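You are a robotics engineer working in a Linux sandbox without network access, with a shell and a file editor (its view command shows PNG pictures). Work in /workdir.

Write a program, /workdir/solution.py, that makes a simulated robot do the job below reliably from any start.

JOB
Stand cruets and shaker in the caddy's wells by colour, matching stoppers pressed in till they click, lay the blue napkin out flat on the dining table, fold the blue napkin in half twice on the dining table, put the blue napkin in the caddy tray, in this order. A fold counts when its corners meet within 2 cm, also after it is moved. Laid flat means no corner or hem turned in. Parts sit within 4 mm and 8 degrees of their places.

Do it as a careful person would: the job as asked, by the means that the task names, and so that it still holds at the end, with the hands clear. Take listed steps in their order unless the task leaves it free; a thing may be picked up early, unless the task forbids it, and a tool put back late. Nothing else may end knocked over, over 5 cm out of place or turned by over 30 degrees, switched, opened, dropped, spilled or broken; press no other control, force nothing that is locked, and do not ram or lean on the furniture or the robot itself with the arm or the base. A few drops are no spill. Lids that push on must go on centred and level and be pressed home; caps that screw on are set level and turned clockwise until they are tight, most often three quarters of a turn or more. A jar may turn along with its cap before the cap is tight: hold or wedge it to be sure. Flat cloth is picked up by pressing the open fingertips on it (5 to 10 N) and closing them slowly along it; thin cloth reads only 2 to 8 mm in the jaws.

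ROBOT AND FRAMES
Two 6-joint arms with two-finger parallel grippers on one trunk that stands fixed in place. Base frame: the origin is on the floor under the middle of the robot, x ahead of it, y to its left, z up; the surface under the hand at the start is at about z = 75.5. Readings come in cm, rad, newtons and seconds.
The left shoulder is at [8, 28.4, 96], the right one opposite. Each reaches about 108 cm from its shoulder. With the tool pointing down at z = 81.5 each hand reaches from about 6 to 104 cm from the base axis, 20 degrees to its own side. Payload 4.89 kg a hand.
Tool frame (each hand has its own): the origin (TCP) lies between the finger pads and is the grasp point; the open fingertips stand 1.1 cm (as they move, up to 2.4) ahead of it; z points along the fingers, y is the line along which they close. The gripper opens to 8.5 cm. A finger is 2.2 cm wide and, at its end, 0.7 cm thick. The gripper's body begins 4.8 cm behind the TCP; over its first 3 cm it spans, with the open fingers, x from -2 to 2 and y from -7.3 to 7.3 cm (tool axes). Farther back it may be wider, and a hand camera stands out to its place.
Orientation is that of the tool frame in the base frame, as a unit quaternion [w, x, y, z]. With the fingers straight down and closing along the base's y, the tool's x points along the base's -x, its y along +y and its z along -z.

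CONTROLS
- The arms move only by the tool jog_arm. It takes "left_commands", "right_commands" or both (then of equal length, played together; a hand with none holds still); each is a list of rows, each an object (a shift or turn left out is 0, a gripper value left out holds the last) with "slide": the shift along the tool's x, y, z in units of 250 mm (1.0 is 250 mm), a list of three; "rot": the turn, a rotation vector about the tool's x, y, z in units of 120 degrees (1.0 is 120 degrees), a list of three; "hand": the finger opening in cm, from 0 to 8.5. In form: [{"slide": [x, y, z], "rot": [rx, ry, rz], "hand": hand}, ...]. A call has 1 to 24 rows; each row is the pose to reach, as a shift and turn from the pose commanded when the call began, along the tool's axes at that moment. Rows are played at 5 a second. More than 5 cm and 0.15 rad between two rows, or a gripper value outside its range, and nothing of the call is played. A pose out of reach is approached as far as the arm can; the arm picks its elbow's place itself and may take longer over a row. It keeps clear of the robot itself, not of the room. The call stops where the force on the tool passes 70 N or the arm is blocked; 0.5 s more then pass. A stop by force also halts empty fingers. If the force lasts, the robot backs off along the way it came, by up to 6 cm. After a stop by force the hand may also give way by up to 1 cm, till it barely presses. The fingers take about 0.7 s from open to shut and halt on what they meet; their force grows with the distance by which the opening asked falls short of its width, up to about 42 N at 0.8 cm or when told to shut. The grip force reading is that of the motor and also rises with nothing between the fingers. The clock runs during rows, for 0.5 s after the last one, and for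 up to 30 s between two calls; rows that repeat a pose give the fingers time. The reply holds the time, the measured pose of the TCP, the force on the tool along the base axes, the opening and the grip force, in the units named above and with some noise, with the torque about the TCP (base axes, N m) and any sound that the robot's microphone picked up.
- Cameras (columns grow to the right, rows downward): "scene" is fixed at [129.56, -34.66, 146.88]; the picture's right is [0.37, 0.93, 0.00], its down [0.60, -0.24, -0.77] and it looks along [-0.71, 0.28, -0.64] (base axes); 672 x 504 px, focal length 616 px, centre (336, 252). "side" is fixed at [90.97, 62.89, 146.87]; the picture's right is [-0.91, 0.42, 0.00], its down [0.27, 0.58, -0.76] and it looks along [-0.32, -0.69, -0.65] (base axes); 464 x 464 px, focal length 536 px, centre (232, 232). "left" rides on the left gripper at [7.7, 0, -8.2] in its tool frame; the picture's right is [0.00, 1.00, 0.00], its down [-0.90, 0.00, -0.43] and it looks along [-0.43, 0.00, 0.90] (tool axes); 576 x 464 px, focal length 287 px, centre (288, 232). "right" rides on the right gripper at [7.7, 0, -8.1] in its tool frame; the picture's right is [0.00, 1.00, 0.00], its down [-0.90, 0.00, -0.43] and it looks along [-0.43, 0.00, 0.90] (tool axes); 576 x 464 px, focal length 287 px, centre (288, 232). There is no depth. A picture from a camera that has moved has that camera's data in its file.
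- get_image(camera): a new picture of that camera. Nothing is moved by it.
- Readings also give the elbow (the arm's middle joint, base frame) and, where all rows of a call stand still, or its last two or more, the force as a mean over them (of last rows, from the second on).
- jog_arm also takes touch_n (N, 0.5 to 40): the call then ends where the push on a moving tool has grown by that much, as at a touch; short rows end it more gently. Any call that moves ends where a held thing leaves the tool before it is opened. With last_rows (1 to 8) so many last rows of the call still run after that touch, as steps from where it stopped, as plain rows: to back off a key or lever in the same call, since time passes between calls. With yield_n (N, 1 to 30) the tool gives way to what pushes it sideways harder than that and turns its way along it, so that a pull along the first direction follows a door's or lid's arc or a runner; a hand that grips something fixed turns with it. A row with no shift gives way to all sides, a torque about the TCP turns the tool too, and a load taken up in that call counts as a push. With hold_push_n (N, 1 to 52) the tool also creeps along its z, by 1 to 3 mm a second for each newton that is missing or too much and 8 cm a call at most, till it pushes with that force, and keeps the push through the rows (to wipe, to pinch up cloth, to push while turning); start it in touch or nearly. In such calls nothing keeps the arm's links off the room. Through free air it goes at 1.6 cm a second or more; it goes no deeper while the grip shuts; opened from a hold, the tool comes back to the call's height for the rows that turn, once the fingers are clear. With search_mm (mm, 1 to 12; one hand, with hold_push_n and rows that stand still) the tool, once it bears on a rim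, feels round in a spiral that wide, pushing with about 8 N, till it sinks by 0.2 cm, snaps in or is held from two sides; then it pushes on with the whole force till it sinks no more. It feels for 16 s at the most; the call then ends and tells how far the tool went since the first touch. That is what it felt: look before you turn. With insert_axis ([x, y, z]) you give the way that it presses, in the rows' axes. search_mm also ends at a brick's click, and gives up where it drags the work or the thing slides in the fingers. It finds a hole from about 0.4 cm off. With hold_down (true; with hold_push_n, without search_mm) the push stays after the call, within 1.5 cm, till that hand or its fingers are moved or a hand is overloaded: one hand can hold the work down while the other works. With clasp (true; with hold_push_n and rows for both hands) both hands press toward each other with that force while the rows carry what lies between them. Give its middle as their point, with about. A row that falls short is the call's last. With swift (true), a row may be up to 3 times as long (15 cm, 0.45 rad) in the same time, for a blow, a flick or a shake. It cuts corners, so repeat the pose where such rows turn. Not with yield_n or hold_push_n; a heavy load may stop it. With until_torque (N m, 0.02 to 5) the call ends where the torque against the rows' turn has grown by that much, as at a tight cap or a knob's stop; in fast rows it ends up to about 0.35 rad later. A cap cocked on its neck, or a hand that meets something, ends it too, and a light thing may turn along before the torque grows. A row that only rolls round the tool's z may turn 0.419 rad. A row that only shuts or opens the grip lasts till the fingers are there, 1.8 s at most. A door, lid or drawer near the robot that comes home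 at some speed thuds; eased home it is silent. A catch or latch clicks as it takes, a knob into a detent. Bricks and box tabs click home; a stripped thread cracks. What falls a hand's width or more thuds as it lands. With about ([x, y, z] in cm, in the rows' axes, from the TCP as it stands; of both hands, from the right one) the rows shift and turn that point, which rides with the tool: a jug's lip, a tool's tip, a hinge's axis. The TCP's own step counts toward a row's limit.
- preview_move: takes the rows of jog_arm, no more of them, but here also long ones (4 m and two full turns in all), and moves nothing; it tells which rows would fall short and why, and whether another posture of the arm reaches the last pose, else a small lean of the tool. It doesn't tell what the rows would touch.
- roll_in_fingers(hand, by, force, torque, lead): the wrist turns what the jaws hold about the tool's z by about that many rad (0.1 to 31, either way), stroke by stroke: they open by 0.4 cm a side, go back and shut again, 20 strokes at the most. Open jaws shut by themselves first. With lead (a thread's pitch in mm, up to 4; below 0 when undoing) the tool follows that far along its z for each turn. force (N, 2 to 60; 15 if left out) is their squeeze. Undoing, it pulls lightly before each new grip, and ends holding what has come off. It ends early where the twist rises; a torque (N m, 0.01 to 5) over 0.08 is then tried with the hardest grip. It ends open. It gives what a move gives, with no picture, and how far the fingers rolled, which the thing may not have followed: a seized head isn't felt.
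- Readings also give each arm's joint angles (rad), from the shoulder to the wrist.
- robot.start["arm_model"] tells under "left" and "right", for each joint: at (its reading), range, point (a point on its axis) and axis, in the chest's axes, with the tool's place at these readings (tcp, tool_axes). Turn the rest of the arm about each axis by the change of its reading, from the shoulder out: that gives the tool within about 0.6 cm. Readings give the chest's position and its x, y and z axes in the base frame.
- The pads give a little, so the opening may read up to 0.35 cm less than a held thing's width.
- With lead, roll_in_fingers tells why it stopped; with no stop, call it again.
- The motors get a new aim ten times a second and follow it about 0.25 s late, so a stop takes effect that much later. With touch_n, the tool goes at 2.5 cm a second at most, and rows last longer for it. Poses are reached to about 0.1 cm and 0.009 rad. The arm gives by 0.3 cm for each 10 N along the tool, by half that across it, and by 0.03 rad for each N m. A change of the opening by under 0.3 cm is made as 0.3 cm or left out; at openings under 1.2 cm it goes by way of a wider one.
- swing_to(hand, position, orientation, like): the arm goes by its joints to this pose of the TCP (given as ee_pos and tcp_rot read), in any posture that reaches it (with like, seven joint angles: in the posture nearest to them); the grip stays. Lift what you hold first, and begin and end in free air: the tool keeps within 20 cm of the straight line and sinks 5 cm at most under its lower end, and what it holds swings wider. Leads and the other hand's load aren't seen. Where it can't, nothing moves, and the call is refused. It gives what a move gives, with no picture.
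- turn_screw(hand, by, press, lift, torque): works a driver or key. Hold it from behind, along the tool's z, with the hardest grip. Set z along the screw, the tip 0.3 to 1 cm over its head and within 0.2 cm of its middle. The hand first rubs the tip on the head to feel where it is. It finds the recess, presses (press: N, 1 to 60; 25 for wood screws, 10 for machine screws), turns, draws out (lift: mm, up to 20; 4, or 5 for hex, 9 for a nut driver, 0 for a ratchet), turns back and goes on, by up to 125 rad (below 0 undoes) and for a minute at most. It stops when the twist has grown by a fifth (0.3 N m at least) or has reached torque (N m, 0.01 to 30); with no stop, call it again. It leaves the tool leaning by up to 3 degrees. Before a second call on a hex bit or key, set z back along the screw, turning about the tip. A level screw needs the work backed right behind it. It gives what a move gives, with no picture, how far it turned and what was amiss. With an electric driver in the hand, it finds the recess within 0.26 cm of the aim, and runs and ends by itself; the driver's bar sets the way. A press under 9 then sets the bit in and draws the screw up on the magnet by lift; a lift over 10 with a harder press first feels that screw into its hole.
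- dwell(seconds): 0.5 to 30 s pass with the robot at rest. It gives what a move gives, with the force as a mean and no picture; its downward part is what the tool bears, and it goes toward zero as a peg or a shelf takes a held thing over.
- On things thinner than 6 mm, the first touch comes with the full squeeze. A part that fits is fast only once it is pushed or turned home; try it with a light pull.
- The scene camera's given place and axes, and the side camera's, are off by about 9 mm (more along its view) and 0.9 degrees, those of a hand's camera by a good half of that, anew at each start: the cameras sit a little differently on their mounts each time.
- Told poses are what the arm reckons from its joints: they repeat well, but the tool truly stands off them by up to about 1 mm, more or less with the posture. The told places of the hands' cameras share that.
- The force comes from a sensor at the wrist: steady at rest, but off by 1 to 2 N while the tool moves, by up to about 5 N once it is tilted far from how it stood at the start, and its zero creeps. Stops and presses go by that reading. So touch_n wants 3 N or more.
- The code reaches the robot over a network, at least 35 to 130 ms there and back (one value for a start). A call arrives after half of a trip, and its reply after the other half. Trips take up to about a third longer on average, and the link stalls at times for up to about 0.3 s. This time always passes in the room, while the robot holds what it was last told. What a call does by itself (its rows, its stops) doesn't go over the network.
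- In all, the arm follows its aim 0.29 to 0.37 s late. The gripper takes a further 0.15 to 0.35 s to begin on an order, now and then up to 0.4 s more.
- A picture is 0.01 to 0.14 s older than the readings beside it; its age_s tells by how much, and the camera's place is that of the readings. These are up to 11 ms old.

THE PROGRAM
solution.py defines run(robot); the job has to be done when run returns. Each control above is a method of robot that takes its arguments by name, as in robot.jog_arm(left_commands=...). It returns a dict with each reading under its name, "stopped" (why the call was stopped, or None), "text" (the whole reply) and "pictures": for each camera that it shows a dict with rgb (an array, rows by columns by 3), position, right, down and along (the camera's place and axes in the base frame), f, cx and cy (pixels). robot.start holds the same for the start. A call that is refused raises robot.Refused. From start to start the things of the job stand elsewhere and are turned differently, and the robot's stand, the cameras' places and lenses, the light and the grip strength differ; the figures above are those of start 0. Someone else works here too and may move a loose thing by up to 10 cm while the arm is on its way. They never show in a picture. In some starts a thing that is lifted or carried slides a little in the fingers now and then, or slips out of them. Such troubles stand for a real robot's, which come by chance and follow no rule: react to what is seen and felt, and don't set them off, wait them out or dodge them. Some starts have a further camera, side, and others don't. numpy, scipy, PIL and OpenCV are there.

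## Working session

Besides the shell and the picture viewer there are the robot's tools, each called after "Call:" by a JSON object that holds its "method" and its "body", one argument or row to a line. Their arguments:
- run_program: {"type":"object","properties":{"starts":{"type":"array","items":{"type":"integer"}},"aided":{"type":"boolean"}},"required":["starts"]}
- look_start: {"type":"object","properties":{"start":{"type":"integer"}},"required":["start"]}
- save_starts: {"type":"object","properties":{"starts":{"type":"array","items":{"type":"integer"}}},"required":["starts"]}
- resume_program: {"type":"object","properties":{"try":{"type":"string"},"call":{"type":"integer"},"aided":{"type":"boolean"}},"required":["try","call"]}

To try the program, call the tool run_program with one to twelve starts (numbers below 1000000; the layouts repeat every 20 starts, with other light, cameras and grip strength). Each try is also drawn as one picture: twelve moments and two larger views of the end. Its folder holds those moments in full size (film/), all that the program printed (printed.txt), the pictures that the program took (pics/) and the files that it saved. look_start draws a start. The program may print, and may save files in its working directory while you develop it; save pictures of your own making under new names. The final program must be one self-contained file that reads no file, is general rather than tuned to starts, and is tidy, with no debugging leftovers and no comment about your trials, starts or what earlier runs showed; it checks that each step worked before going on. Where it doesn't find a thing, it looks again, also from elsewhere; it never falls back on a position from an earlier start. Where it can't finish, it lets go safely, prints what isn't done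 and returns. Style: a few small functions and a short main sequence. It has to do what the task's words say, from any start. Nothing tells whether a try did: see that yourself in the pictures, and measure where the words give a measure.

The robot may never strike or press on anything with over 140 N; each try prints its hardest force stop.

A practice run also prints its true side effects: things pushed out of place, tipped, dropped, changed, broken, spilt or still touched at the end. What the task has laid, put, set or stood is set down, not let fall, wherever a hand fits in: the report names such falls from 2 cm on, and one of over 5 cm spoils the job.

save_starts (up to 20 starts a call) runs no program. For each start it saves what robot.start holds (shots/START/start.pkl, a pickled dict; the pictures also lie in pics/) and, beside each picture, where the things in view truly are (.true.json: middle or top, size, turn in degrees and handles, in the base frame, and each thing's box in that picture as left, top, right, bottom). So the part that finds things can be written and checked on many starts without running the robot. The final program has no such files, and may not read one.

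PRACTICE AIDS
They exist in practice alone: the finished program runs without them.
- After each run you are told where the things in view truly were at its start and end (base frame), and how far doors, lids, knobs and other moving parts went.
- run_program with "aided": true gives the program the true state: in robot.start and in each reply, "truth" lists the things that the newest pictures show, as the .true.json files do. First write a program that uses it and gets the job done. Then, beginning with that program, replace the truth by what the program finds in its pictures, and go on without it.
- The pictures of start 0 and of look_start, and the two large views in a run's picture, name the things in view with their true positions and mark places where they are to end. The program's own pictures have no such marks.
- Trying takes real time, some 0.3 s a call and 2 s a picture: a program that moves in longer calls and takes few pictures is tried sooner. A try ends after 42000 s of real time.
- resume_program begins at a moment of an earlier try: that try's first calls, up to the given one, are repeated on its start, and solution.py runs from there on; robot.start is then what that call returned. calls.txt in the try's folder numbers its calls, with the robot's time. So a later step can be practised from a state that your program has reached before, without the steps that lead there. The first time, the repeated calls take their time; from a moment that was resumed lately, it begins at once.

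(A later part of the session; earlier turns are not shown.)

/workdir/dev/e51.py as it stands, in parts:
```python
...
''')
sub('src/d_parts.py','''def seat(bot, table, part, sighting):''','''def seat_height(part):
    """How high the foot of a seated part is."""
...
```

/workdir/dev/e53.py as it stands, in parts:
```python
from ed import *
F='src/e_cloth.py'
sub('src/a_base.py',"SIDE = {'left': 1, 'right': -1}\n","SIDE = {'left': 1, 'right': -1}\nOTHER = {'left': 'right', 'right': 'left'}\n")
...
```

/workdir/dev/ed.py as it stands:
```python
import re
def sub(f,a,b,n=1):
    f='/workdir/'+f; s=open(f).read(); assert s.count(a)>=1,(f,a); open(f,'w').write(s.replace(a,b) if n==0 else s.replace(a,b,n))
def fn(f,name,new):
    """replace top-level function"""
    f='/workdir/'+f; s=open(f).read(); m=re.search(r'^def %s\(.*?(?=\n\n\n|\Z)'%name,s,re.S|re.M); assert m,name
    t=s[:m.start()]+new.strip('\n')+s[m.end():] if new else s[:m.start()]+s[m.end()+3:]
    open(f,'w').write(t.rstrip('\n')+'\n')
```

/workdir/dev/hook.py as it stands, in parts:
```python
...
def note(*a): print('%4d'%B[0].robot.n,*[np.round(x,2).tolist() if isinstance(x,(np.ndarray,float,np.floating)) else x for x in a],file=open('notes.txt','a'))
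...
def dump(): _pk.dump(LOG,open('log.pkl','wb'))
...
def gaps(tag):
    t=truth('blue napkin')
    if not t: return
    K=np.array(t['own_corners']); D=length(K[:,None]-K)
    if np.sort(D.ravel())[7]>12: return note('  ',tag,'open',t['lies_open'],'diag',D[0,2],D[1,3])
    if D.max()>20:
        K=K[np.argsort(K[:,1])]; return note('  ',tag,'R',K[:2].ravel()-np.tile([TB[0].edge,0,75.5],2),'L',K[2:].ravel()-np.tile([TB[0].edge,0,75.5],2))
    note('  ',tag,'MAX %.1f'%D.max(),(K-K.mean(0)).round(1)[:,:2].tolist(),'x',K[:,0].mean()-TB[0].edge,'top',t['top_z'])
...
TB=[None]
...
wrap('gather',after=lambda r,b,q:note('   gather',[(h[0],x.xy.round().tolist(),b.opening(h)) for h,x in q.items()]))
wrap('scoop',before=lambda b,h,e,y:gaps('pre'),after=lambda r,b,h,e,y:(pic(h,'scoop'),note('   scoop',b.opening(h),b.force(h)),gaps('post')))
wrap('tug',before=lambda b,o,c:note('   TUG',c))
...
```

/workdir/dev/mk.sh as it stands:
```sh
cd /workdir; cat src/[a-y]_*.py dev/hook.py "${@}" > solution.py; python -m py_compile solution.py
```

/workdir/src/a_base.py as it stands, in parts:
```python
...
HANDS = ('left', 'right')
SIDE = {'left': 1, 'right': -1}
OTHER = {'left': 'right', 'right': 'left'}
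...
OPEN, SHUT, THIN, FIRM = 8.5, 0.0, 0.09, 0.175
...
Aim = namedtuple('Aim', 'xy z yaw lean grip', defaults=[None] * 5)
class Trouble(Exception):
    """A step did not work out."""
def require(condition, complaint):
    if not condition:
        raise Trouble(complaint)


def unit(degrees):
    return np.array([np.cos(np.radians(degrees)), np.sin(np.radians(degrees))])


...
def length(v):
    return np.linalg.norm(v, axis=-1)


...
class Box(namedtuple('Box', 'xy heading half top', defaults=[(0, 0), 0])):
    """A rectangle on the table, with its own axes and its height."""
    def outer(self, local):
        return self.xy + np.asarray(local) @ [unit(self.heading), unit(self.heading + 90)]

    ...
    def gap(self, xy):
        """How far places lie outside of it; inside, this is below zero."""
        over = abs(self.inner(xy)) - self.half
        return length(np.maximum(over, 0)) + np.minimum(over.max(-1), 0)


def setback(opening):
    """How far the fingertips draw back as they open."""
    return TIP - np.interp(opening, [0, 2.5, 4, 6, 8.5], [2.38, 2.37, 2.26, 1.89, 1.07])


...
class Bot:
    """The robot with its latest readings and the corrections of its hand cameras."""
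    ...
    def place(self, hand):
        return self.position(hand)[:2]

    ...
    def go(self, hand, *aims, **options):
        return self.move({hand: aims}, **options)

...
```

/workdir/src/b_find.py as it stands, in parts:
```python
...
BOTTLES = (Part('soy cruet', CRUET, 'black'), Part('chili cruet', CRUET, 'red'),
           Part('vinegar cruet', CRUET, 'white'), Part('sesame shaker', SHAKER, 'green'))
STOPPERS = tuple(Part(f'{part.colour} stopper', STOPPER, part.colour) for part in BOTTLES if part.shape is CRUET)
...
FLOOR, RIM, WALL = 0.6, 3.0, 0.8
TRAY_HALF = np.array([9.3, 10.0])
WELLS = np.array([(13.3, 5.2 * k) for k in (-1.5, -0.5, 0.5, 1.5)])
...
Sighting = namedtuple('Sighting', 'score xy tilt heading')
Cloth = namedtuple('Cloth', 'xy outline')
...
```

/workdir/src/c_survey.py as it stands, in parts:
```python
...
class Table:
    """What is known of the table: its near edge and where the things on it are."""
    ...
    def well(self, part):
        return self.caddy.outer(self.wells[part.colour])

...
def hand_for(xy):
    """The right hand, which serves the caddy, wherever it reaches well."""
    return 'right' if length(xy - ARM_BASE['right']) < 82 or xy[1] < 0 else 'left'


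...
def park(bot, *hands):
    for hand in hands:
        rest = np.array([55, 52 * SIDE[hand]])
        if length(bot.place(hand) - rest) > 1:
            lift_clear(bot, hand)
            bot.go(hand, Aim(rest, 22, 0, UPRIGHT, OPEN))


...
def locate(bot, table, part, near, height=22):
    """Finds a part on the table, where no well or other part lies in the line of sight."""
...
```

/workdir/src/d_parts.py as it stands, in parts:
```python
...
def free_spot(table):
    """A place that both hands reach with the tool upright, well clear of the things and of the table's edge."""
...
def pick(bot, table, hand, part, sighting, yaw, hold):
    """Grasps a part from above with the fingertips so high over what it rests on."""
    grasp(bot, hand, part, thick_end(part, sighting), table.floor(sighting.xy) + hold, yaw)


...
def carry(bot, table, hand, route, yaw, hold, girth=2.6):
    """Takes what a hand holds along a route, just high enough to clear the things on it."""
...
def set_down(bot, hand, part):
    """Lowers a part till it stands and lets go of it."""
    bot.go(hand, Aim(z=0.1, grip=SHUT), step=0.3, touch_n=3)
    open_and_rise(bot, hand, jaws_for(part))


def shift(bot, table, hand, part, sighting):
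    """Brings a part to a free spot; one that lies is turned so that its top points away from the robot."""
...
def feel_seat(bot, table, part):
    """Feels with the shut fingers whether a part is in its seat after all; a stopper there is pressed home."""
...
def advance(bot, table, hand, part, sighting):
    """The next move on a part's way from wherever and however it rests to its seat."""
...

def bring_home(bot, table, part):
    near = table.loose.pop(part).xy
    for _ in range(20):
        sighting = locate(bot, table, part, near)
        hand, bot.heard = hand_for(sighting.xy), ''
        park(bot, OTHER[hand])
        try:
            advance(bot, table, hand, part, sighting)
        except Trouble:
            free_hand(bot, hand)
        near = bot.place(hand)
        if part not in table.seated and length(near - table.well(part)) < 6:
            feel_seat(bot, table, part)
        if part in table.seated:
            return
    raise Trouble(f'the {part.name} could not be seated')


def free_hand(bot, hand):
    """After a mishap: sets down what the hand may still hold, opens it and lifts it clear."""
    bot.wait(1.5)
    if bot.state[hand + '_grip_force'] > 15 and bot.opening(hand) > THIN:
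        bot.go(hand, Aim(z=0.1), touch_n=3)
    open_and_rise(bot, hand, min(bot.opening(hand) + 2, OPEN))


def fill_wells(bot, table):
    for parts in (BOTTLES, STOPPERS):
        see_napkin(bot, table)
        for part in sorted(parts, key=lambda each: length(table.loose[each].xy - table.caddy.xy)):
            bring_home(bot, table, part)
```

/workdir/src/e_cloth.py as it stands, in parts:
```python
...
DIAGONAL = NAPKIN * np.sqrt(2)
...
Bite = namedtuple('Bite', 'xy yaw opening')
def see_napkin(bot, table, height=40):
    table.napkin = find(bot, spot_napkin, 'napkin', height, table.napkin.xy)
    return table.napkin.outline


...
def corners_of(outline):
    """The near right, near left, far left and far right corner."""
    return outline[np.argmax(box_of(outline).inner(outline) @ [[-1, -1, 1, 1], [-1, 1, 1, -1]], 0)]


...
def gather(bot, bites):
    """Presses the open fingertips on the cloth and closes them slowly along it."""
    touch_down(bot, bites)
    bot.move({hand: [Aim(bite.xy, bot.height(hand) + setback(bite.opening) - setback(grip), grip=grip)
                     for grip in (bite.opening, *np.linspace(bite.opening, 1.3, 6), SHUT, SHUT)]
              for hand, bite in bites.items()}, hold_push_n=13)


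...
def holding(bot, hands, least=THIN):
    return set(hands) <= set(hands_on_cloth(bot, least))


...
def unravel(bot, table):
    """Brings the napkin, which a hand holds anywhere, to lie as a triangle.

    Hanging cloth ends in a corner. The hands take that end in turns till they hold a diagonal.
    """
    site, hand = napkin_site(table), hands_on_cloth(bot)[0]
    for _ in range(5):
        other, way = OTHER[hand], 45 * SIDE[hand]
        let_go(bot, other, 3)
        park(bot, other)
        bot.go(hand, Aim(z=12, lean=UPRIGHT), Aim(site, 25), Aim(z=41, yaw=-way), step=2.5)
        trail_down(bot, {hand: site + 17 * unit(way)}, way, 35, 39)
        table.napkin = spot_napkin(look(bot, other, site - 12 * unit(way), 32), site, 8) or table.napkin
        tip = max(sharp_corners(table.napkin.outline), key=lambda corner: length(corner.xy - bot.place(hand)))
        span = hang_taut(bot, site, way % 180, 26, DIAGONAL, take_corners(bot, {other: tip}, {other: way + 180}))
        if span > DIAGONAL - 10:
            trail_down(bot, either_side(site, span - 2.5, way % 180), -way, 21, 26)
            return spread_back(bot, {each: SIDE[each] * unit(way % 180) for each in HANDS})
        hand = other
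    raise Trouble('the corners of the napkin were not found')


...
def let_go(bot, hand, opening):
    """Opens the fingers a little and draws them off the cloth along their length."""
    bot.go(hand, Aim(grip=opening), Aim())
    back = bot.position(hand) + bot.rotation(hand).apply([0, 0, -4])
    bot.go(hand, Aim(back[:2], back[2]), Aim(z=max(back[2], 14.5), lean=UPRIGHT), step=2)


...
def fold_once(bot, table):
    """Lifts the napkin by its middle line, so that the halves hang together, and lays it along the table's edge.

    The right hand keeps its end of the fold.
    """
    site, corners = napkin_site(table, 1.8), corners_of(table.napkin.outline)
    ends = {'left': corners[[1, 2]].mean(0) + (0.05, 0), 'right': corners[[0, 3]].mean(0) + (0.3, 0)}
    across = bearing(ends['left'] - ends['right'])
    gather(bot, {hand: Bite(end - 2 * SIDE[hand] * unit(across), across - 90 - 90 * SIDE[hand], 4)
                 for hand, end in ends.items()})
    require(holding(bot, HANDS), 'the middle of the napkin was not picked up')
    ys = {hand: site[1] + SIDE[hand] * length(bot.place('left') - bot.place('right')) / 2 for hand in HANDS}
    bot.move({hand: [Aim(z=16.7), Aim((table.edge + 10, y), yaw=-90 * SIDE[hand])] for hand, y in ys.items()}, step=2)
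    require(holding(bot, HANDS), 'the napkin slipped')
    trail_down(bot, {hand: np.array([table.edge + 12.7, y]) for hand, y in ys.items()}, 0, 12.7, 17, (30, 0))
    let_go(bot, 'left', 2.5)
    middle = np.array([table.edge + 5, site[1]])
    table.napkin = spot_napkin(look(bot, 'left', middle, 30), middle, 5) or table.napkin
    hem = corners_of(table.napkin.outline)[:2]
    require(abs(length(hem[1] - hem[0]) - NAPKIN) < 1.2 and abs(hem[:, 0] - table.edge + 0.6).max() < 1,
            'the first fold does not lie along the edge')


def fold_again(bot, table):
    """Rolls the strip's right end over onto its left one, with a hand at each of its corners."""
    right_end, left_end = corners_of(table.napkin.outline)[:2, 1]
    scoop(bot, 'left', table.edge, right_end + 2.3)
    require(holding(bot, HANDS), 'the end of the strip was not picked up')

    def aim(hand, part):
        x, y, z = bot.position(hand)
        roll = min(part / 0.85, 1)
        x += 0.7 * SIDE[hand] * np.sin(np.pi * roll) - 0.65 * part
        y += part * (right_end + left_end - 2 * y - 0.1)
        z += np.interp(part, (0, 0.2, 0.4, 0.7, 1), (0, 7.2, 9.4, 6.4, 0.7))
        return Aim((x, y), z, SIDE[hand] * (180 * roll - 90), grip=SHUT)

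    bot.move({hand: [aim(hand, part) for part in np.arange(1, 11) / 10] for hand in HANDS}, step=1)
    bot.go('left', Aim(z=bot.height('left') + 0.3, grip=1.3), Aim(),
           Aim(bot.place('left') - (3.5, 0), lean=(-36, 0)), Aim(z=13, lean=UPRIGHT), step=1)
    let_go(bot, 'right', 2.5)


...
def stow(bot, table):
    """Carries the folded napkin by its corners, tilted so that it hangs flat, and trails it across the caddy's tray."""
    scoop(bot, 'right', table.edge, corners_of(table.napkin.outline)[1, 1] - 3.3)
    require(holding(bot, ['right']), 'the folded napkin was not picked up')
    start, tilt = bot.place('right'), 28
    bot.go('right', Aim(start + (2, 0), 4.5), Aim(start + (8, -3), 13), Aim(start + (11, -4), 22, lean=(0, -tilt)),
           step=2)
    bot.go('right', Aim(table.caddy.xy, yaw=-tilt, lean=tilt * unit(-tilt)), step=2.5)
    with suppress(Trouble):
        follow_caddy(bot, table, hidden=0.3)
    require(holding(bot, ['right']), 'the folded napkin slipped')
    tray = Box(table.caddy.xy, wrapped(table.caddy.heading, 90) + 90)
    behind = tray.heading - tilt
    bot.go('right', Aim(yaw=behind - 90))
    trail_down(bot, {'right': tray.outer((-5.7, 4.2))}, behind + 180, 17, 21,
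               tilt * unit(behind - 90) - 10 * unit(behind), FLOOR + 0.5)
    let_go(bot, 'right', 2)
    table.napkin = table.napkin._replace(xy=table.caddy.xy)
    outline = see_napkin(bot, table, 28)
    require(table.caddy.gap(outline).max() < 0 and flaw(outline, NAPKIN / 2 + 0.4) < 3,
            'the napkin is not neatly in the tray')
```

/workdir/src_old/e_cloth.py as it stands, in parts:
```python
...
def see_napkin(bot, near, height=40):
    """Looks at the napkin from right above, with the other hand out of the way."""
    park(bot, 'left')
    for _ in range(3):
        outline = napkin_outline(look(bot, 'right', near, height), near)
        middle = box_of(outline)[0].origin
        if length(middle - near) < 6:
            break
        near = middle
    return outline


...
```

```bash
cd /workdir/dev; python - <<'E'
from ed import *
f='src/e_cloth.py'
sub(f,"z += np.interp(part, (0, 0.2, 0.4, 0.7, 1), (0, 7.2, 9.4, 6.4, 0.7))","z += np.interp(part, (0, 0.2, 0.4, 0.7, 0.95, 1), (0, 7.2, 9.4, 8.4, 5, 0.7))")
sub(f,"for part in np.arange(1, 11) / 10] for hand in HANDS}, step=1)","for part in (*np.arange(1, 10) / 10, 0.95, 1)] for hand in HANDS}, step=1)")
fn(f,'scoop','''
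def scoop(bot, hand, edge, y, layers):
    """Brings a hand's lower finger up under the overhanging hems and shuts the upper one on all their layers."""
    def lower_tip(x, z, grip=7):
        x, z = (edge + x, z) + grip / 2 * unit(42) + setback(grip) * unit(-48)
        return Aim((x, y), z, -90, (-42, 0), grip)

    for x in np.linspace(-0.15, 0.05, 5):
        bot.go(hand, lower_tip(-3, 8), lower_tip(-3, 0), lower_tip(-2.5, -3.5), step=3)
        bot.go(hand, lower_tip(x, -3.5), lower_tip(x, -0.5), lower_tip(0.3, 0.45), step=0.7)
        bot.go(hand, *(lower_tip(0.3, 0.45, grip) for grip in (*np.linspace(6.3, 1.3, 8), SHUT, SHUT)))
        if holding(bot, [hand], 0.07 * layers):
            return
        let_go(bot, hand, 2)
    raise Trouble('the hems were not scooped up')
''')
sub(f,"""    scoop(bot, 'left', table.edge, right_end + 2.3)
    require(holding(bot, HANDS), 'the end of the strip was not picked up')
""","""    scoop(bot, 'left', table.edge, right_end + 2.3, layers=2)
    require(holding(bot, HANDS), 'the napkin slipped')
""")
sub(f,"""    scoop(bot, 'right', table.edge, corners_of(table.napkin.outline)[1, 1] - 3.3)
    require(holding(bot, ['right']), 'the folded napkin was not picked up')
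""","""    scoop(bot, 'right', table.edge, corners_of(table.napkin.outline)[1, 1] - 3.3, layers=4)
""")
sub(f,"""    gather(bot, {hand: Bite(end - 2 * SIDE[hand] * unit(across), across - 90 - 90 * SIDE[hand], 4)
                 for hand, end in ends.items()})
    require(""","""    for _ in range(3):
        if not holding(bot, HANDS):
            gather(bot, {hand: Bite(end - 2 * SIDE[hand] * unit(across), across - 90 - 90 * SIDE[hand], 4)
                         for hand, end in ends.items() if not holding(bot, [hand])})
    require(""")
sub(f,"np.array([table.edge + 12.7, y])","np.array([table.edge + 12.55, y])")
sub(f,"abs(hem[:, 0] - table.edge + 0.6).max() < 1,","abs(hem[:, 0] - table.edge + 0.8).max() < 1.2,")
sub(f,"""    for _ in range(5):
        other, way""","""    for shortfall in range(10, 20, 2):
        other, way""")
sub(f,"if span > DIAGONAL - 10:","if span > DIAGONAL - shortfall:")
f='src/d_parts.py'
fn(f,'bring_home','''
def bring_home(bot, table, part, may_wait):
    """Moves a part till it is seated, or till it lies among others and may wait for these to be gone.

    Where the fingers find no room beside a lying part, they come down off centre and roll it free.
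    """
    near, mishaps = table.loose.pop(part).xy, 0
    for _ in range(20):
        sighting = locate(bot, table, part, near)
        if sighting.tilt % 180:
            if may_wait and min(box.gap(sighting.xy) for box in table.parts()) < 6:
                return table.note(part, sighting)
            aside = (0, 0, 1.95, -1.95)[mishaps % 4] * unit(sighting.heading + 90)
            sighting = sighting._replace(xy=sighting.xy + aside)
        hand, bot.heard = hand_for(sighting.xy), ''
        park(bot, OTHER[hand])
        try:
            advance(bot, table, hand, part, sighting)
            mishaps = 0
        except Trouble:
            mishaps += 1
            free_hand(bot, hand)
        near = bot.place(hand)
        if part not in table.seated and length(near - table.well(part)) < 6:
            feel_seat(bot, table, part)
        if part in table.seated:
            return
    raise Trouble(f'the {part.name} could not be seated')
''')
fn(f,'fill_wells','''
def fill_wells(bot, table):
    for parts in (BOTTLES, STOPPERS):
        see_napkin(bot, table)
        for may_wait in (True, False):
            loose = [part for part in parts if part in table.loose]
            for part in sorted(loose, key=lambda each: length(table.loose[each].xy - table.caddy.xy)):
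                bring_home(bot, table, part, may_wait)
''')
sub('dev/hook.py',"before=lambda b,h,e,y:gaps('pre'),after=lambda r,b,h,e,y:","before=lambda b,h,e,y,layers:gaps('pre'),after=lambda r,b,h,e,y,layers:")
E
cat > x_149.py <<'E'
def restore(robot):
    bot=Bot(robot); bot.mount['right']=np.array([0.294782, -0.562701, 0.396383, -0.002456, 0.006047, -0.008191]); bot.mount['left']=np.array([0.421552, 0.01279, 0.603809, -0.000528, -0.011436, -0.01024])
    table=Table(Box(np.array([61.7,-45.7]),-2,TRAY_HALF+WALL,RIM),Box(np.array([64.6,15.7]),0,np.array([12.5,10]),1.1),Cloth(np.array([68.,-12]),np.array([[58,-24.],[58,0],[78,0],[78,-24]])))
    table.edge=42.46; TB[0]=table; table.wells=dict(zip(('green','red','white','black'),WELLS)); table.seated=list(BOTTLES[:2])
    for p,xy in ((BOTTLES[2],(72.8,20.2)),(BOTTLES[3],(68.9,16.7)),(STOPPERS[0],(57.7,21.2)),(STOPPERS[1],(57.7,15.8)),(STOPPERS[2],(57.6,10.2))): table.note(p,Sighting(1,np.array(xy),0,0))
    return bot,table
E
cat > x_w.py <<'E'
def run(robot):
    bot,table=restore(robot); sh=BOTTLES[3]
    try:
        bring_home(bot,table,sh,True); note('waiting',sh in table.loose)
        bring_home(bot,table,BOTTLES[2],True)
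        s=locate(bot,table,sh,table.loose.pop(sh).xy); shift(bot,table,hand_for(s.xy),sh,s)
        s=locate(bot,table,sh,free_spot(table)); park(bot,'left'); note('at',s.xy,s.tilt,s.heading)
        pick(bot,table,'right',sh,s,s.heading,0.3)
        wall=table.caddy.outer((-2,10.8))
        carry(bot,table,'right',[wall+(0,5.5)],table.caddy.heading,0.3,4.8); set_down(bot,'right',sh)
        bot.go('right',Aim(wall+(0,10),grip=SHUT),Aim(z=1)); bot.go('right',Aim(wall+(0,4.7)),step=0.2); bot.go('right',Aim(wall+(0,6)),Aim(z=13))
        table.note(sh,Sighting(1,wall+(0,2),90,0)); note('WALL',wall)
        bring_home(bot,table,sh,False)
    except Trouble: pass
    finally: dump()
E
sh mk.sh dev/x_149.py dev/x_w.py
```

```text
(no output)
```

Call:
{"method": "resume_program", "body": {
  "try": "072_start149",
  "call": 159,
  "aided": true
}}

```text
start 149: the program ran to its end; ended at 760 s after 187 calls; force stops 0; side effects: none; picture: runs/077_start149/film.png
truly, at the start (base frame, cm): table caddy middle [64.9, -46.1, 77.0], turned -90.0 degrees; soy cruet middle [65.6, 12.5, 80.0], turned -87.0 degrees; vinegar cruet middle [72.7, 21.9, 80.0], turned -87.0 degrees; chili cruet middle [73.1, 12.9, 80.0], turned -87.0 degrees; sesame shaker middle [65.2, 21.5, 79.2], turned -87.0 degrees; black stopper middle [57.6, 22.1, 77.0], turned -87.0 degrees; white stopper middle [58.2, 11.1, 77.0], turned -87.0 degrees; red stopper middle [57.9, 16.6, 77.0], turned -87.0 degrees; blue napkin middle [66.5, -12.9, 77.4], its own corners [[57.6, -19.1, 75.7], [60.0, -10.1, 75.6], [64.3, 1.3, 77.3], [77.2, -18.7, 75.6]], 33% lying open; dining table top [85.0, -15.0, 75.5], turned 90.0 degrees; caddy tray top [61.8, -46.1, 76.1], turned -90.0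 degrees; yellow drying tray middle [64.9, 17.0, 76.0], turned -87.0 degrees
truly, at the end (base frame, cm): table caddy middle [64.7, -45.6, 77.0], turned -92.0 degrees; soy cruet middle [75.2, -38.2, 80.1], turned -57.0 degrees; vinegar cruet middle [75.1, -43.3, 80.1], turned -83.0 degrees; chili cruet middle [74.8, -48.5, 80.1], turned -152.0 degrees; sesame shaker middle [74.7, -53.6, 79.3], turned 31.0 degrees; black stopper middle [57.7, 21.2, 77.0], turned -91.0 degrees; white stopper middle [57.6, 10.2, 77.0], turned -90.0 degrees; red stopper middle [57.6, 15.7, 77.0], turned -90.0 degrees; blue napkin middle [66.5, -12.9, 77.4], its own corners [[57.6, -19.1, 75.7], [60.0, -10.1, 75.6], [64.3, 1.3, 77.3], [77.2, -18.7, 75.6]], 33% lying open; dining table top [85.0, -15.0, 75.5], turned 90.0 degrees; caddy tray top [61.6, -45.5, 76.1], turned -92.0 degrees; yellow drying tray middle [64.6, 15.6, 76.0], turned -90.0 degrees
```

```bash
cd /workdir/dev; cut -c1-150 ../runs/077_start149/notes.txt
```

```text
   4 waiting True
   8 vinegar cruet left 0.49 [72.52, 20.14] 0 0 ([-0.08, -0.06], 0)
  22 vinegar cruet right 0.54 [55.07, -28.99] 0 0 ([-0.13, -0.09], 0)
  33    in True 0.07 [0.08, -0.05] 
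  56 at [54.72, -28.72] 0 0
  67 WALL [60.2, -34.72]
  71 sesame shaker right 0.41 [60.6, -33.04] 90 0 ([0.1, -0.04], 90)
  74 TROUBLE the sesame shaker is not in the fingers
  82 sesame shaker right 0.43 [60.57, -32.18] 90 0 ([0.07, -0.08], 90)
  84 TROUBLE the fingers met something above the sesame shaker
  91 sesame shaker right 0.45 [60.59, -30.15] 90 0 ([0.09, 1.95], 90)
  93 TROUBLE the fingers met something above the sesame shaker
 100 sesame shaker right 0.39 [60.68, -33.47] 90 0 ([0.18, -2.07], 90)
 102 TROUBLE the fingers met something above the sesame shaker
 109 sesame shaker right 0.42 [60.61, -31.77] 90 0 ([0.11, -0.07], 90)
 111 TROUBLE the fingers met something above the sesame shaker
 118 sesame shaker right 0.41 [60.61, -31.7] 90 0 ([0.11, 0.0], 90)
 120 TROUBLE the fingers met something above the sesame shaker
 127 sesame shaker right 0.40 [60.68, -29.85] 90 0 ([0.18, 1.85], 90)
 129 TROUBLE the fingers met something above the sesame shaker
 136 sesame shaker right 0.39 [60.56, -33.49] 90 0 ([0.06, -1.99], 90)
 138 TROUBLE the fingers met something above the sesame shaker
 145 sesame shaker right 0.43 [60.56, -32.13] 90 0 ([0.06, -0.23], 90)
 147 TROUBLE the fingers met something above the sesame shaker
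 154 sesame shaker right 0.42 [60.51, -32.09] 90 0 ([0.01, -0.19], 90)
 156 TROUBLE the fingers met something above the sesame shaker
 163 sesame shaker right 0.43 [60.49, -30.15] 90 0 ([-0.01, 1.75], 90)
 174 sesame shaker right 0.39 [59.61, -30.49] 0 0 ([0.21, -0.19], 0)
 185    in True 0.01 [-0.03, -0.02] 
```

```bash
cd /workdir; ls; ls src dev versions; wc -l src/*.py; awk 'length>120 {print FILENAME": "FNR}' src/*.py; cat dev/mk.sh
```

```text
__pycache__
dev
pics
runs
shots
solution.py
src
src_old
start0
versions
dev:
c1.py
cl.py
e1.py
e10.py
e11.py
e12.py
e13.py
e2.py
e20.py
e21.py
e22.py
e23.py
e24.py
e25.py
e3.py
e30.py
e31.py
e32.py
e33.py
e34.py
e35.py
e36.py
e37.py
e38.py
e39.py
e4.py
e40.py
e41.py
e42.py
e43.py
e44.py
e45.py
e46.py
e47.py
e48.py
e49.py
e5.py
e50.py
e51.py
e52.py
e53.py
e6.py
e7.py
e8.py
e9.py
ed.py
ev.py
ev_old.py
fin.sh
hook.py
ident.py
lib0.py
m0.png
m1.png
m2.png
mk.sh
mock.py
mont.py
mounts.py
mounts2.py
mounts3.py
ng.sh
nt.sh
quick.py
s2.py
s3.py
s4.py
s5.py
s6.py
sh.py
show.py
stowlog.py
summ.py
t1.py
t10.py
t11.py
t12.py
t13.py
t14.py
t15.py
t16.py
t17.py
t18.py
t19.py
t2.py
t20.py
t3.py
t4.py
t5.py
t6.py
t7.py
t8.py
t9.py
v0.py
x_141.py
x_143.py
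x_149.py
x_cl2.py
x_cloth.py
x_gather.py
x_knock.py
x_mnt.py
x_prev.py
x_r2.py
x_res.py
x_survey.py
x_w.py

src:
a_base.py
b_find.py
c_survey.py
d_parts.py
e_cloth.py
f_main.py

versions:
v1.py
  234 src/a_base.py
  242 src/b_find.py
  184 src/c_survey.py
  204 src/d_parts.py
  353 src/e_cloth.py
   37 src/f_main.py
 1254 total
cd /workdir; cat src/[a-y]_*.py dev/hook.py "${@}" > solution.py; python -m py_compile solution.py
```

```bash
cd /workdir; cat src/a_base.py src/b_find.py
```

```text
"""Fills the caddy's wells, stoppers the cruets, then lays out, folds and stows the napkin.

Lengths are in cm and angles in degrees. Heights count from the table top, and a hand's place
is that of its shut fingertips.
"""
from collections import namedtuple
from contextlib import suppress
from functools import partial
from itertools import cycle

import cv2
import numpy as np
from scipy.ndimage import gaussian_filter1d, maximum_filter1d, minimum_filter1d
from scipy.optimize import least_squares, linear_sum_assignment
from scipy.spatial.transform import Rotation

# ---- The robot and its cameras ----

TABLE_Z = 75.5
TIP = 2.3
HANDS = ('left', 'right')
SIDE = {'left': 1, 'right': -1}
OTHER = {'left': 'right', 'right': 'left'}
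ARM_BASE = {'left': np.array([6.0, 42.0]), 'right': np.array([6.0, -42.0])}
OPEN, SHUT, THIN, FIRM = 8.5, 0.0, 0.09, 0.175
UPRIGHT = (0, 0)
BLANK = (120, 65, 35)

Aim = namedtuple('Aim', 'xy z yaw lean grip', defaults=[None] * 5)


class Trouble(Exception):
    """A step did not work out."""


def require(condition, complaint):
    if not condition:
        raise Trouble(complaint)


def unit(degrees):
    return np.array([np.cos(np.radians(degrees)), np.sin(np.radians(degrees))])


def bearing(v):
    return np.degrees(np.arctan2(v[1], v[0]))


def length(v):
    return np.linalg.norm(v, axis=-1)


def wrapped(degrees, period=360):
    return (degrees + period / 2) % period - period / 2


def ramp(values, zero, one):
    return np.clip((values - zero) / (one - zero), 0, 1)


def at_height(xy, z):
    xy = np.asarray(xy, float)
    return np.concatenate([xy, np.full(xy.shape[:-1] + (1,), z)], -1)


def grid(centre, half, cell):
    offsets = np.arange(-round(half / cell), round(half / cell) + 1) * cell
    return np.asarray(centre) + np.stack(np.meshgrid(offsets, offsets, indexing='ij'), -1)


class Box(namedtuple('Box', 'xy heading half top', defaults=[(0, 0), 0])):
    """A rectangle on the table, with its own axes and its height."""

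    def outer(self, local):
        return self.xy + np.asarray(local) @ [unit(self.heading), unit(self.heading + 90)]

    def inner(self, xy):
        return (np.asarray(xy) - self.xy) @ [unit(-self.heading), unit(90 - self.heading)]

    def gap(self, xy):
        """How far places lie outside of it; inside, this is below zero."""
        over = abs(self.inner(xy)) - self.half
        return length(np.maximum(over, 0)) + np.minimum(over.max(-1), 0)


def setback(opening):
    """How far the fingertips draw back as they open."""
    return TIP - np.interp(opening, [0, 2.5, 4, 6, 8.5], [2.38, 2.37, 2.26, 1.89, 1.07])


def tool_rotation(yaw, lean):
    """The tool points down, turned by yaw, with its top tipped toward lean."""
    tipped = Rotation.from_rotvec([-lean[1], lean[0], 0], degrees=True)
    return tipped * Rotation.from_euler('yz', [180, yaw], degrees=True)


def stooped(hand, pose):
    """The pose with the tool leaning toward or away from its arm as far as it takes to reach it."""
    pose = pose.copy()
    for _ in range(40):
        wrist = pose[:3] + tool_rotation(0, pose[4:]).apply([0, 0, -26.5])
        inward = ARM_BASE[hand] - wrist[:2]
        if np.hypot(length(inward) - 10.7, wrist[2] - 20.5) > 80.5:
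            pose[4:] += unit(bearing(inward))
        elif length(inward) < 27.2:
            pose[4:] -= unit(bearing(inward))
        else:
            break
    return pose


class Bot:
    """The robot with its latest readings and the corrections of its hand cameras."""

    def __init__(self, robot):
        self.robot = robot
        self.state = dict(robot.start)
        self.mount = {camera: np.zeros(6) for camera in (*HANDS, 'scene')}
        self.heard = ''

    def rotation(self, hand):
        return Rotation.from_quat(np.roll(self.state[hand + '_tcp_rot'], -1))

    def position(self, hand):
        return self.state[hand + '_ee_pos'] + self.rotation(hand).apply([0, 0, TIP]) - (0, 0, TABLE_Z)

    def place(self, hand):
        return self.position(hand)[:2]

    def height(self, hand):
        return self.position(hand)[2]

    def opening(self, hand):
        return self.state[hand + '_grip_width']

    def force(self, hand):
        return np.array(self.state[hand + '_ft_force'], float)

    def posture(self, hand):
        """x, y, z, yaw and lean of a tool, the yaw within the wrist's range."""
        rotation = self.rotation(hand)
        up = rotation.apply([0, 0, -1])
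        lean = unit(bearing(up)) * np.degrees(np.arctan2(length(up[:2]), up[2]))
        yaw = -(tool_rotation(0, lean).inv() * rotation).as_euler('zyx', degrees=True)[0]
        return np.r_[self.position(hand), wrapped(yaw + 30 * SIDE[hand]) - 30 * SIDE[hand], lean]

    def row(self, hand, pose, grip):
        back = self.rotation(hand).inv()
        turn = back * tool_rotation(pose[3], pose[4:])
        slide = back.apply(pose[:3] - self.position(hand)) + (0, 0, TIP) - turn.apply([0, 0, TIP])
        row = {'slide': (slide / 25).tolist(), 'rot': (turn.as_rotvec(degrees=True) / 120).tolist()}
        return row if grip is None else {**row, 'hand': float(grip)}

    def steps(self, paths, step):
        """Cuts the hands' ways from aim to aim into poses and grips that they play together."""
        last = {hand: self.posture(hand) for hand in paths}
        goals = {hand: pose.copy() for hand, pose in last.items()}
        steps = {hand: [] for hand in paths}
        for aims in zip(*paths.values()):
            for goal, aim in zip(goals.values(), aims):
                for part, value in zip((slice(2), 2, 3, slice(4, 6)), aim):
                    goal[part] = goal[part] if value is None else value
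            legs = {hand: stooped(hand, goals[hand]) - last[hand] for hand in paths}
            count = int(max(max(length(leg[:3]) / step, (abs(leg[3]) + length(leg[4:])) / 7.5)
                            for leg in legs.values())) + 1
            for hand, aim in zip(paths, aims):
                steps[hand] += [(last[hand] + legs[hand] * (k + 1) / count, aim.grip) for k in range(count)]
                last[hand] = last[hand] + legs[hand]
        return steps

    def move(self, paths, step=4.0, **options):
        """Takes each hand through its aims; returns whether a touch or a press ended that early."""
        steps = self.steps(paths, step)
        for first in range(0, len(next(iter(steps.values()))), 24):
            played = {hand: steps[hand][first:first + 24] for hand in paths}
            rows = {hand + '_commands': [self.row(hand, *each) for each in played[hand]] for hand in paths}
            try:
                reply = self.robot.jog_arm(**rows, **options)
            except self.robot.Refused as refusal:
                raise Trouble(f'a move was refused: {refusal}')
            self.state.update(reply)
            self.heard += reply.get('heard') or ''
            if reply['stopped']:
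                require(options and 'left the tool' not in reply['stopped'], reply['stopped'])
                return True
            lag = max(length(self.position(hand) - played[hand][-1][0][:3]) for hand in paths)
            require(lag < 2 or 'hold_push_n' in options, 'an arm did not get to where it was sent')
        return False

    def go(self, hand, *aims, **options):
        return self.move({hand: aims}, **options)

    def wait(self, seconds):
        self.state.update(self.robot.dwell(seconds=seconds))

    def view(self, camera):
        reply = self.robot.get_image(camera=camera)
        self.state.update(reply)
        view = View(reply['pictures'][camera], self.mount[camera])
        if camera in HANDS:
            view.hide_fingers(self.position(camera), self.rotation(camera), self.opening(camera))
        return view


class View:
    """A picture and its camera, corrected by a shift and a turn in the camera's own axes."""

    def __init__(self, picture, mount):
        self.picture, self.rgb, self.masked = picture, picture['rgb'], picture['rgb'].copy()
        axes = np.array([picture['right'], picture['down'], picture['along']], float).T
        self.eye = picture['position'] + axes @ mount[:3] - (0, 0, TABLE_Z)
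        self.axes = axes @ Rotation.from_rotvec(mount[3:]).as_matrix()
        self.f, self.centre = picture['f'], np.array([picture['cx'], picture['cy']]) - 0.5

    def hide_fingers(self, position, rotation, opening):
        """Paints over the camera's own hand in the masked copy of the picture."""
        gap, tip = opening / 2 - 0.3, 0.3 - setback(opening)
        for side in (1, -1):
            box = [(x, side * y, z) for x in (-1.6, 1.6)
                   for y, z in ((gap, tip), (gap + 1.8, tip), (gap + 3.5, -3.8), (8, -6.3), (min(gap, 2), -6.3))]
            hull = cv2.convexHull(np.int32(self.pixels(position + rotation.apply(box))))
            cv2.fillConvexPoly(self.masked, hull, BLANK)

    def pixels(self, points):
        local = (points - self.eye) @ self.axes
        return self.centre + self.f * local[..., :2] / np.maximum(local[..., 2:], 1e-3)

    def on_plane(self, pixels, z):
        rays = at_height((pixels - self.centre) / self.f, 1.0) @ self.axes.T
        return (self.eye + rays * (z - self.eye[2]) / rays[..., 2:])[..., :2]

    def sample(self, points, image=None):
        u, v = np.moveaxis(self.pixels(points).astype(np.float32), -1, 0)
        return cv2.remap(self.rgb if image is None else image, u, v, cv2.INTER_LINEAR, borderValue=BLANK)


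# ---- Finding things in pictures ----

# A shape: (height, radius) from the foot up, the span that has the part's colour, the circles
# that show on its top, and the tilts at which it can rest on a flat end and on its side.
Shape = namedtuple('Shape', 'outline coloured rims standing lying')
CRUET = Shape(((0, 1.9), (5.4, 1.9), (6.6, 1.15), (8.0, 1.1)), (0, 8.0), (1.1, 0.68), (0,), (90,))
SHAKER = Shape(((0, 1.9), (4.1, 1.9), (5.0, 1.35), (5.9, 1.35), (6.4, 0.9)), (0, 5.0), (0.9,), (0,), (90,))
STOPPER = Shape(((0, 0.65), (0.8, 0.65), (0.81, 1.1), (1.75, 1.1), (2.0, 0.92)), (0.8, 2.0), (0.92,),
                (0, 180), (63, 90))

Part = namedtuple('Part', 'name shape colour')
BOTTLES = (Part('soy cruet', CRUET, 'black'), Part('chili cruet', CRUET, 'red'),
           Part('vinegar cruet', CRUET, 'white'), Part('sesame shaker', SHAKER, 'green'))
STOPPERS = tuple(Part(f'{part.colour} stopper', STOPPER, part.colour) for part in BOTTLES if part.shape is CRUET)

# The caddy, in the axes of its tray: a row of four wells stands ahead of the tray.
FLOOR, RIM, WALL = 0.6, 3.0, 0.8
TRAY_HALF = np.array([9.3, 10.0])
WELLS = np.array([(13.3, 5.2 * k) for k in (-1.5, -0.5, 0.5, 1.5)])
RING = (2.0, 2.3)

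WORKSPACE = Box(np.array([70.0, 0.0]), 0, np.array([35, 65]))

Sighting = namedtuple('Sighting', 'score xy tilt heading')
Cloth = namedtuple('Cloth', 'xy outline')


def likeness(image, colour):
    """How much each pixel looks like the colour, from 0 to 1."""
    red, green, blue = np.moveaxis(cv2.GaussianBlur(image.astype(np.float32), (0, 0), 1), -1, 0)
    light = np.maximum(np.maximum(red, green), blue)
    warm = (red - blue) / (light + 12)
    if colour == 'red':
        hue = (green - blue) / np.maximum(red - blue, 1)
        return ramp(hue, 0.24, 0.14) * ramp((red - green) / (light + 12), 0.2, 0.4)
    if colour == 'green':
        return ramp((green - np.maximum(red, blue)) / (light + 12), -0.05, 0.08)
    if colour == 'blue':
        return ramp(-warm, 0.05, 0.2)
    if colour == 'yellow':
        return ramp((green - blue) / (light + 12), 0.35, 0.5) * ramp(green / (red + 1), 0.68, 0.76)
    grey = ramp(warm, 0.42, 0.22) * ramp(warm, -0.25, -0.1) * ramp((green - red) / (light + 12), 0.15, 0.08)
    if colour == 'white':
        return grey * ramp(light, 90, 140)
    dark = ramp(light, 65, 45) * ramp(green / (light + 1), 0.45, 0.6) * (warm > -0.1)
    return np.maximum(grey * ramp(light, 140, 90), dark)


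def edges(image, floor):
    """Edge strength and doubled edge direction as complex numbers of size up to 1."""
    down, across = np.gradient(cv2.GaussianBlur(image.astype(np.float32), (0, 0), 1.1), axis=(0, 1))
    doubled = np.atleast_3d((down + 1j * across) ** 2).sum(2)
    size = np.sqrt(np.abs(doubled))
    return doubled / (size * (size + floor) + 1e-9)


def correlate(image, kernel):
    return sum(cv2.filter2D(part(image).astype(np.float32), -1, part(kernel).astype(np.float32),
                            borderType=cv2.BORDER_CONSTANT) for part in (np.real, np.imag))


def peak(scores):
    return np.unravel_index(np.argmax(scores), scores.shape)


def find_circles(view, near, z, radii, reach, cell=0.04):
    """Score and centre of the best set of level, concentric circles at height z."""
    points = grid(near, reach + max(radii) + 0.3, cell)
    offsets = grid((0, 0), max(radii) + 0.2, cell) @ [1, 1j]
    weights = sum(np.exp(-0.5 * ((abs(offsets) - radius) / (1.5 * cell)) ** 2) for radius in radii)
    kernel = weights / weights.sum() * np.exp(2j * np.angle(offsets))
    scores = correlate(edges(16 * np.sqrt(view.sample(at_height(points, z))), 150 * cell), kernel)
    best = peak(scores * (length(points - near) <= reach))
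    return scores[best], points[best]


def height_of(shape):
    return shape.outline[-1][0]


def radius_of(shape):
    return max(radius for _, radius in shape.outline)


def middle_height(shape, tilt):
    """How high the middle of a part lies above what it rests on."""
    up, out = np.cos(np.radians(tilt)), np.sin(np.radians(tilt))
    return max(radius * out - (h - height_of(shape) / 2) * up for h, radius in shape.outline)


def draw(view, shape, middle, tilt, heading, plane, cell):
    """Shades of the part's faces, and its coloured area, as seen on a level grid of points."""
    frame = Rotation.from_euler('yz', [tilt, heading], degrees=True)
    ring = unit(np.arange(0, 360, 15)).T
    shades, paint = np.zeros((2,) + plane.shape[:2], np.float32)

    def fill(circles, shade, coloured):
        points = middle + frame.apply(np.vstack([at_height(ring * r, h - height_of(shape) / 2) for h, r in circles]))
        flat = (view.on_plane(view.pixels(points), plane[0, 0, 2]) - plane[0, 0, :2]) / cell
        hull = cv2.convexHull(np.int32(16 * flat[:, ::-1]))
        cv2.fillConvexPoly(shades, hull, shade, shift=4)
        cv2.fillConvexPoly(paint, hull, float(coloured), shift=4)

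    sections = list(zip(shape.outline, shape.outline[1:]))
    top_in_view = frame.apply([0, 0, 1]) @ (view.eye - middle) > 0
    for low, high in sections if top_in_view else sections[::-1]:
        coloured = shape.coloured[0] <= low[0] and high[0] <= shape.coloured[1]
        fill([low, high], 1.0 if coloured else 2.0, coloured)
    for k, radius in enumerate(shape.rims if top_in_view else ()):
        fill([(height_of(shape), radius)], 2.0 - k, k == 0 and shape is not SHAKER)
    return shades, paint


def match(view, shape, colour, place, floor, poses):
    """Which of the poses best explains the colour and the edges about a place."""
    cell, size = (0.07, 3.2) if shape is STOPPER else (0.14, 8.5)
    plane = at_height(grid(place, size, cell), floor + shape.outline[0][1])
    like, seen = likeness(view.sample(plane, view.masked), colour), edges(16 * np.sqrt(view.sample(plane)), 4)
    pixels, close = view.pixels(plane), length(plane[..., :2] - place) < 0.3 * size
    sightings = []
    for tilt, heading in poses:
        z = floor + middle_height(shape, tilt)
        middle = at_height(view.on_plane(pixels[len(pixels) // 2, len(pixels) // 2], z), z)
        shades, paint = draw(view, shape, middle, tilt, heading, plane, cell)
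        wide, narrow = (cv2.dilate(np.float32(shades > 0), np.ones((n, n))) for n in (11, 3))
        lines = edges(shades, 0.1)
        contrast = correlate(like, paint / paint.sum() - (wide - narrow) / (wide - narrow).sum())
        scores = np.sqrt(ramp(contrast, 0, 1)) * correlate(seen, lines / abs(lines).sum()) * close
        sightings.append(Sighting(scores.max(), view.on_plane(pixels[peak(scores)], z), tilt, heading))
    return max(sightings, key=lambda sighting: sighting.score)


def candidates(view, shape, colour, near, reach, floor):
    """Places within reach of near where the colour stands out at the part's size."""
    cell, radius = 0.2, radius_of(shape)
    points = grid(near, reach + 4, cell)
    like = likeness(view.sample(at_height(points, floor + shape.outline[0][1]), view.masked), colour)
    blobs = cv2.GaussianBlur(like, (0, 0), 0.7 * radius / cell) - cv2.GaussianBlur(like, (0, 0), 1.6 * radius / cell)
    blobs *= (blobs == cv2.dilate(blobs, np.ones((9, 9)))) * (length(points - near) < reach + 3)
    return points[blobs > 0.05][np.argsort(-blobs[blobs > 0.05])[:8]]


def spot_part(part, floor_at, allowed, view, near, reach):
    """The part's most likely pose in the picture: standing, lying or on its head."""
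    def best_pose(place, floor, step):
        poses = [(tilt, 0) for tilt in part.shape.standing]
        poses += [(tilt, heading) for tilt in part.shape.lying for heading in range(-180, 180, step)]
        return match(view, part.shape, part.colour, place, floor, poses)

    rough = [best_pose(place, floor_at(place), 30)
             for place in candidates(view, part.shape, part.colour, near, reach, floor_at(near))]
    best = max((each for each in rough if allowed(view, each.xy)), key=lambda each: each.score, default=None)
    if best is None or best.score < 0.1:
        return None
    floor = floor_at(best.xy)
    middle = at_height(best.xy, floor + middle_height(part.shape, best.tilt))
    best = best_pose(view.on_plane(view.pixels(middle), floor + part.shape.outline[0][1]), floor, 10)
    if best.tilt == 0:
        score, xy = find_circles(view, best.xy, floor + height_of(part.shape), part.shape.rims, 0.4)
        best = best._replace(xy=xy) if score > 0.2 else best
    return best if best.score > 0.19 else None


def match_caddy(view, near, reach, headings, cell, hidden):
    """Score and tray of the best fit of the caddy's walls and rings to the picture's edges.

    Rings that do not show score as much as hidden.
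    """
    points = grid(near, reach + 19, cell)
    seen = edges(16 * np.sqrt(view.sample(at_height(points, RIM))), 4)
    fits = []
    for heading in headings:
        local = Box(np.zeros(2), heading).inner(grid((0, 0), 19, cell))
        walls = abs((abs(local) - TRAY_HALF).max(-1) - WALL / 2) - WALL / 2
        rings = abs(length(local[:, :, None] - WELLS).min(-1) - np.mean(RING)) - np.ptp(RING) / 2
        scores = 1.0 * (length(points - near) <= reach)
        for gaps, least in ((walls, 0), (rings, hidden)):
            lines = edges(ramp(gaps, cell / 2, -cell / 2), 0.1)
            scores *= np.sqrt(np.maximum(correlate(seen, lines / abs(lines).sum()), least))
        fits.append((scores.max(), Box(points[peak(scores)], heading, TRAY_HALF + WALL, RIM)))
    return max(fits, key=lambda fit: fit[0])


def spot_caddy(view, near, reach, headings=range(-180, 180, 4), hidden=0.0):
    _, rough = match_caddy(view, near, reach, headings, 0.3, hidden)
    score, caddy = match_caddy(view, rough.xy, 1.5, rough.heading + np.arange(-4, 4.1, 0.5), 0.12, hidden)
    return caddy if score > 0.27 else None


def well_colours(view, caddy):
    """Which well has which colour."""
    rings = caddy.outer(WELLS)[:, None] + np.mean(RING) * unit(np.arange(0, 360, 6)).T
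    likes = [view.sample(at_height(rings, RIM - 0.2), likeness(view.rgb, part.colour)).mean(1) for part in BOTTLES]
    return {part.colour: WELLS[k] for part, k in zip(BOTTLES, linear_sum_assignment(likes, maximize=True)[1])}


def largest_patch(mask, points):
    """The outline of the largest patch of a mask over a grid of points; empty if there is none."""
    patches = cv2.morphologyEx(np.uint8(mask & (WORKSPACE.gap(points) < 0)), cv2.MORPH_OPEN, np.ones((3, 3)))
    contours = cv2.findContours(patches, cv2.RETR_EXTERNAL, cv2.CHAIN_APPROX_NONE)[0]
    if not contours:
        return np.zeros((0, 2))
    columns, rows = max(contours, key=cv2.contourArea)[:, 0].T
    return points[rows, columns]


def area(outline):
    return cv2.contourArea(np.float32(outline)) if len(outline) else 0.0


def box_of(outline, top=0):
    """The smallest rectangle round an outline, heading most nearly along x."""
    turned = Box(np.zeros(2), wrapped(cv2.minAreaRect(np.float32(outline))[2], 90))
    low, high = turned.inner(outline).min(0), turned.inner(outline).max(0)
    return Box(turned.outer((low + high) / 2), turned.heading, (high - low) / 2, top)


def spot_drying_tray(view, near, reach):
    points = grid(near, reach + 17, 0.2)
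    outline = largest_patch(likeness(view.sample(at_height(points, 1.0), view.masked), 'yellow') > 0.5, points)
    return box_of(outline, 1.1) if area(outline) > 150 else None


def spot_napkin(view, near, reach):
    """The napkin's outline, anticlockwise, a point each millimetre, taken half way up the edge's blur."""
    points = grid(near, reach + 18, 0.1)
    image = view.sample(at_height(points, 0.2), view.masked).astype(np.float32)
    rough = np.uint8(likeness(image, 'blue') > 0.5)
    blueness = cv2.GaussianBlur(image[..., 2] - image[..., 0], (0, 0), 1.5)
    inside, outside = (cv2.erode(mask, np.ones((9, 9))).astype(np.float32) for mask in (rough, 1 - rough))
    cloth, ground = (cv2.GaussianBlur(blueness * mask, (0, 0), 8) / (cv2.GaussianBlur(mask, (0, 0), 8) + 1e-6)
                     for mask in (inside, outside))
    outline = largest_patch((inside > 0) | (outside == 0) & (blueness > (cloth + ground) / 2), points)
    if area(outline) < 60:
        return None
    outline = gaussian_filter1d(outline, 1.5, axis=0, mode='wrap')
    outline = outline if cv2.contourArea(np.float32(outline), True) > 0 else outline[::-1]
    way = np.cumsum(length(outline - np.roll(outline, 1, 0)))
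    outline = np.stack([np.interp(np.arange(0, way[-1], 0.1), way, part) for part in outline.T], -1)
    return Cloth(outline.mean(0), outline)
```

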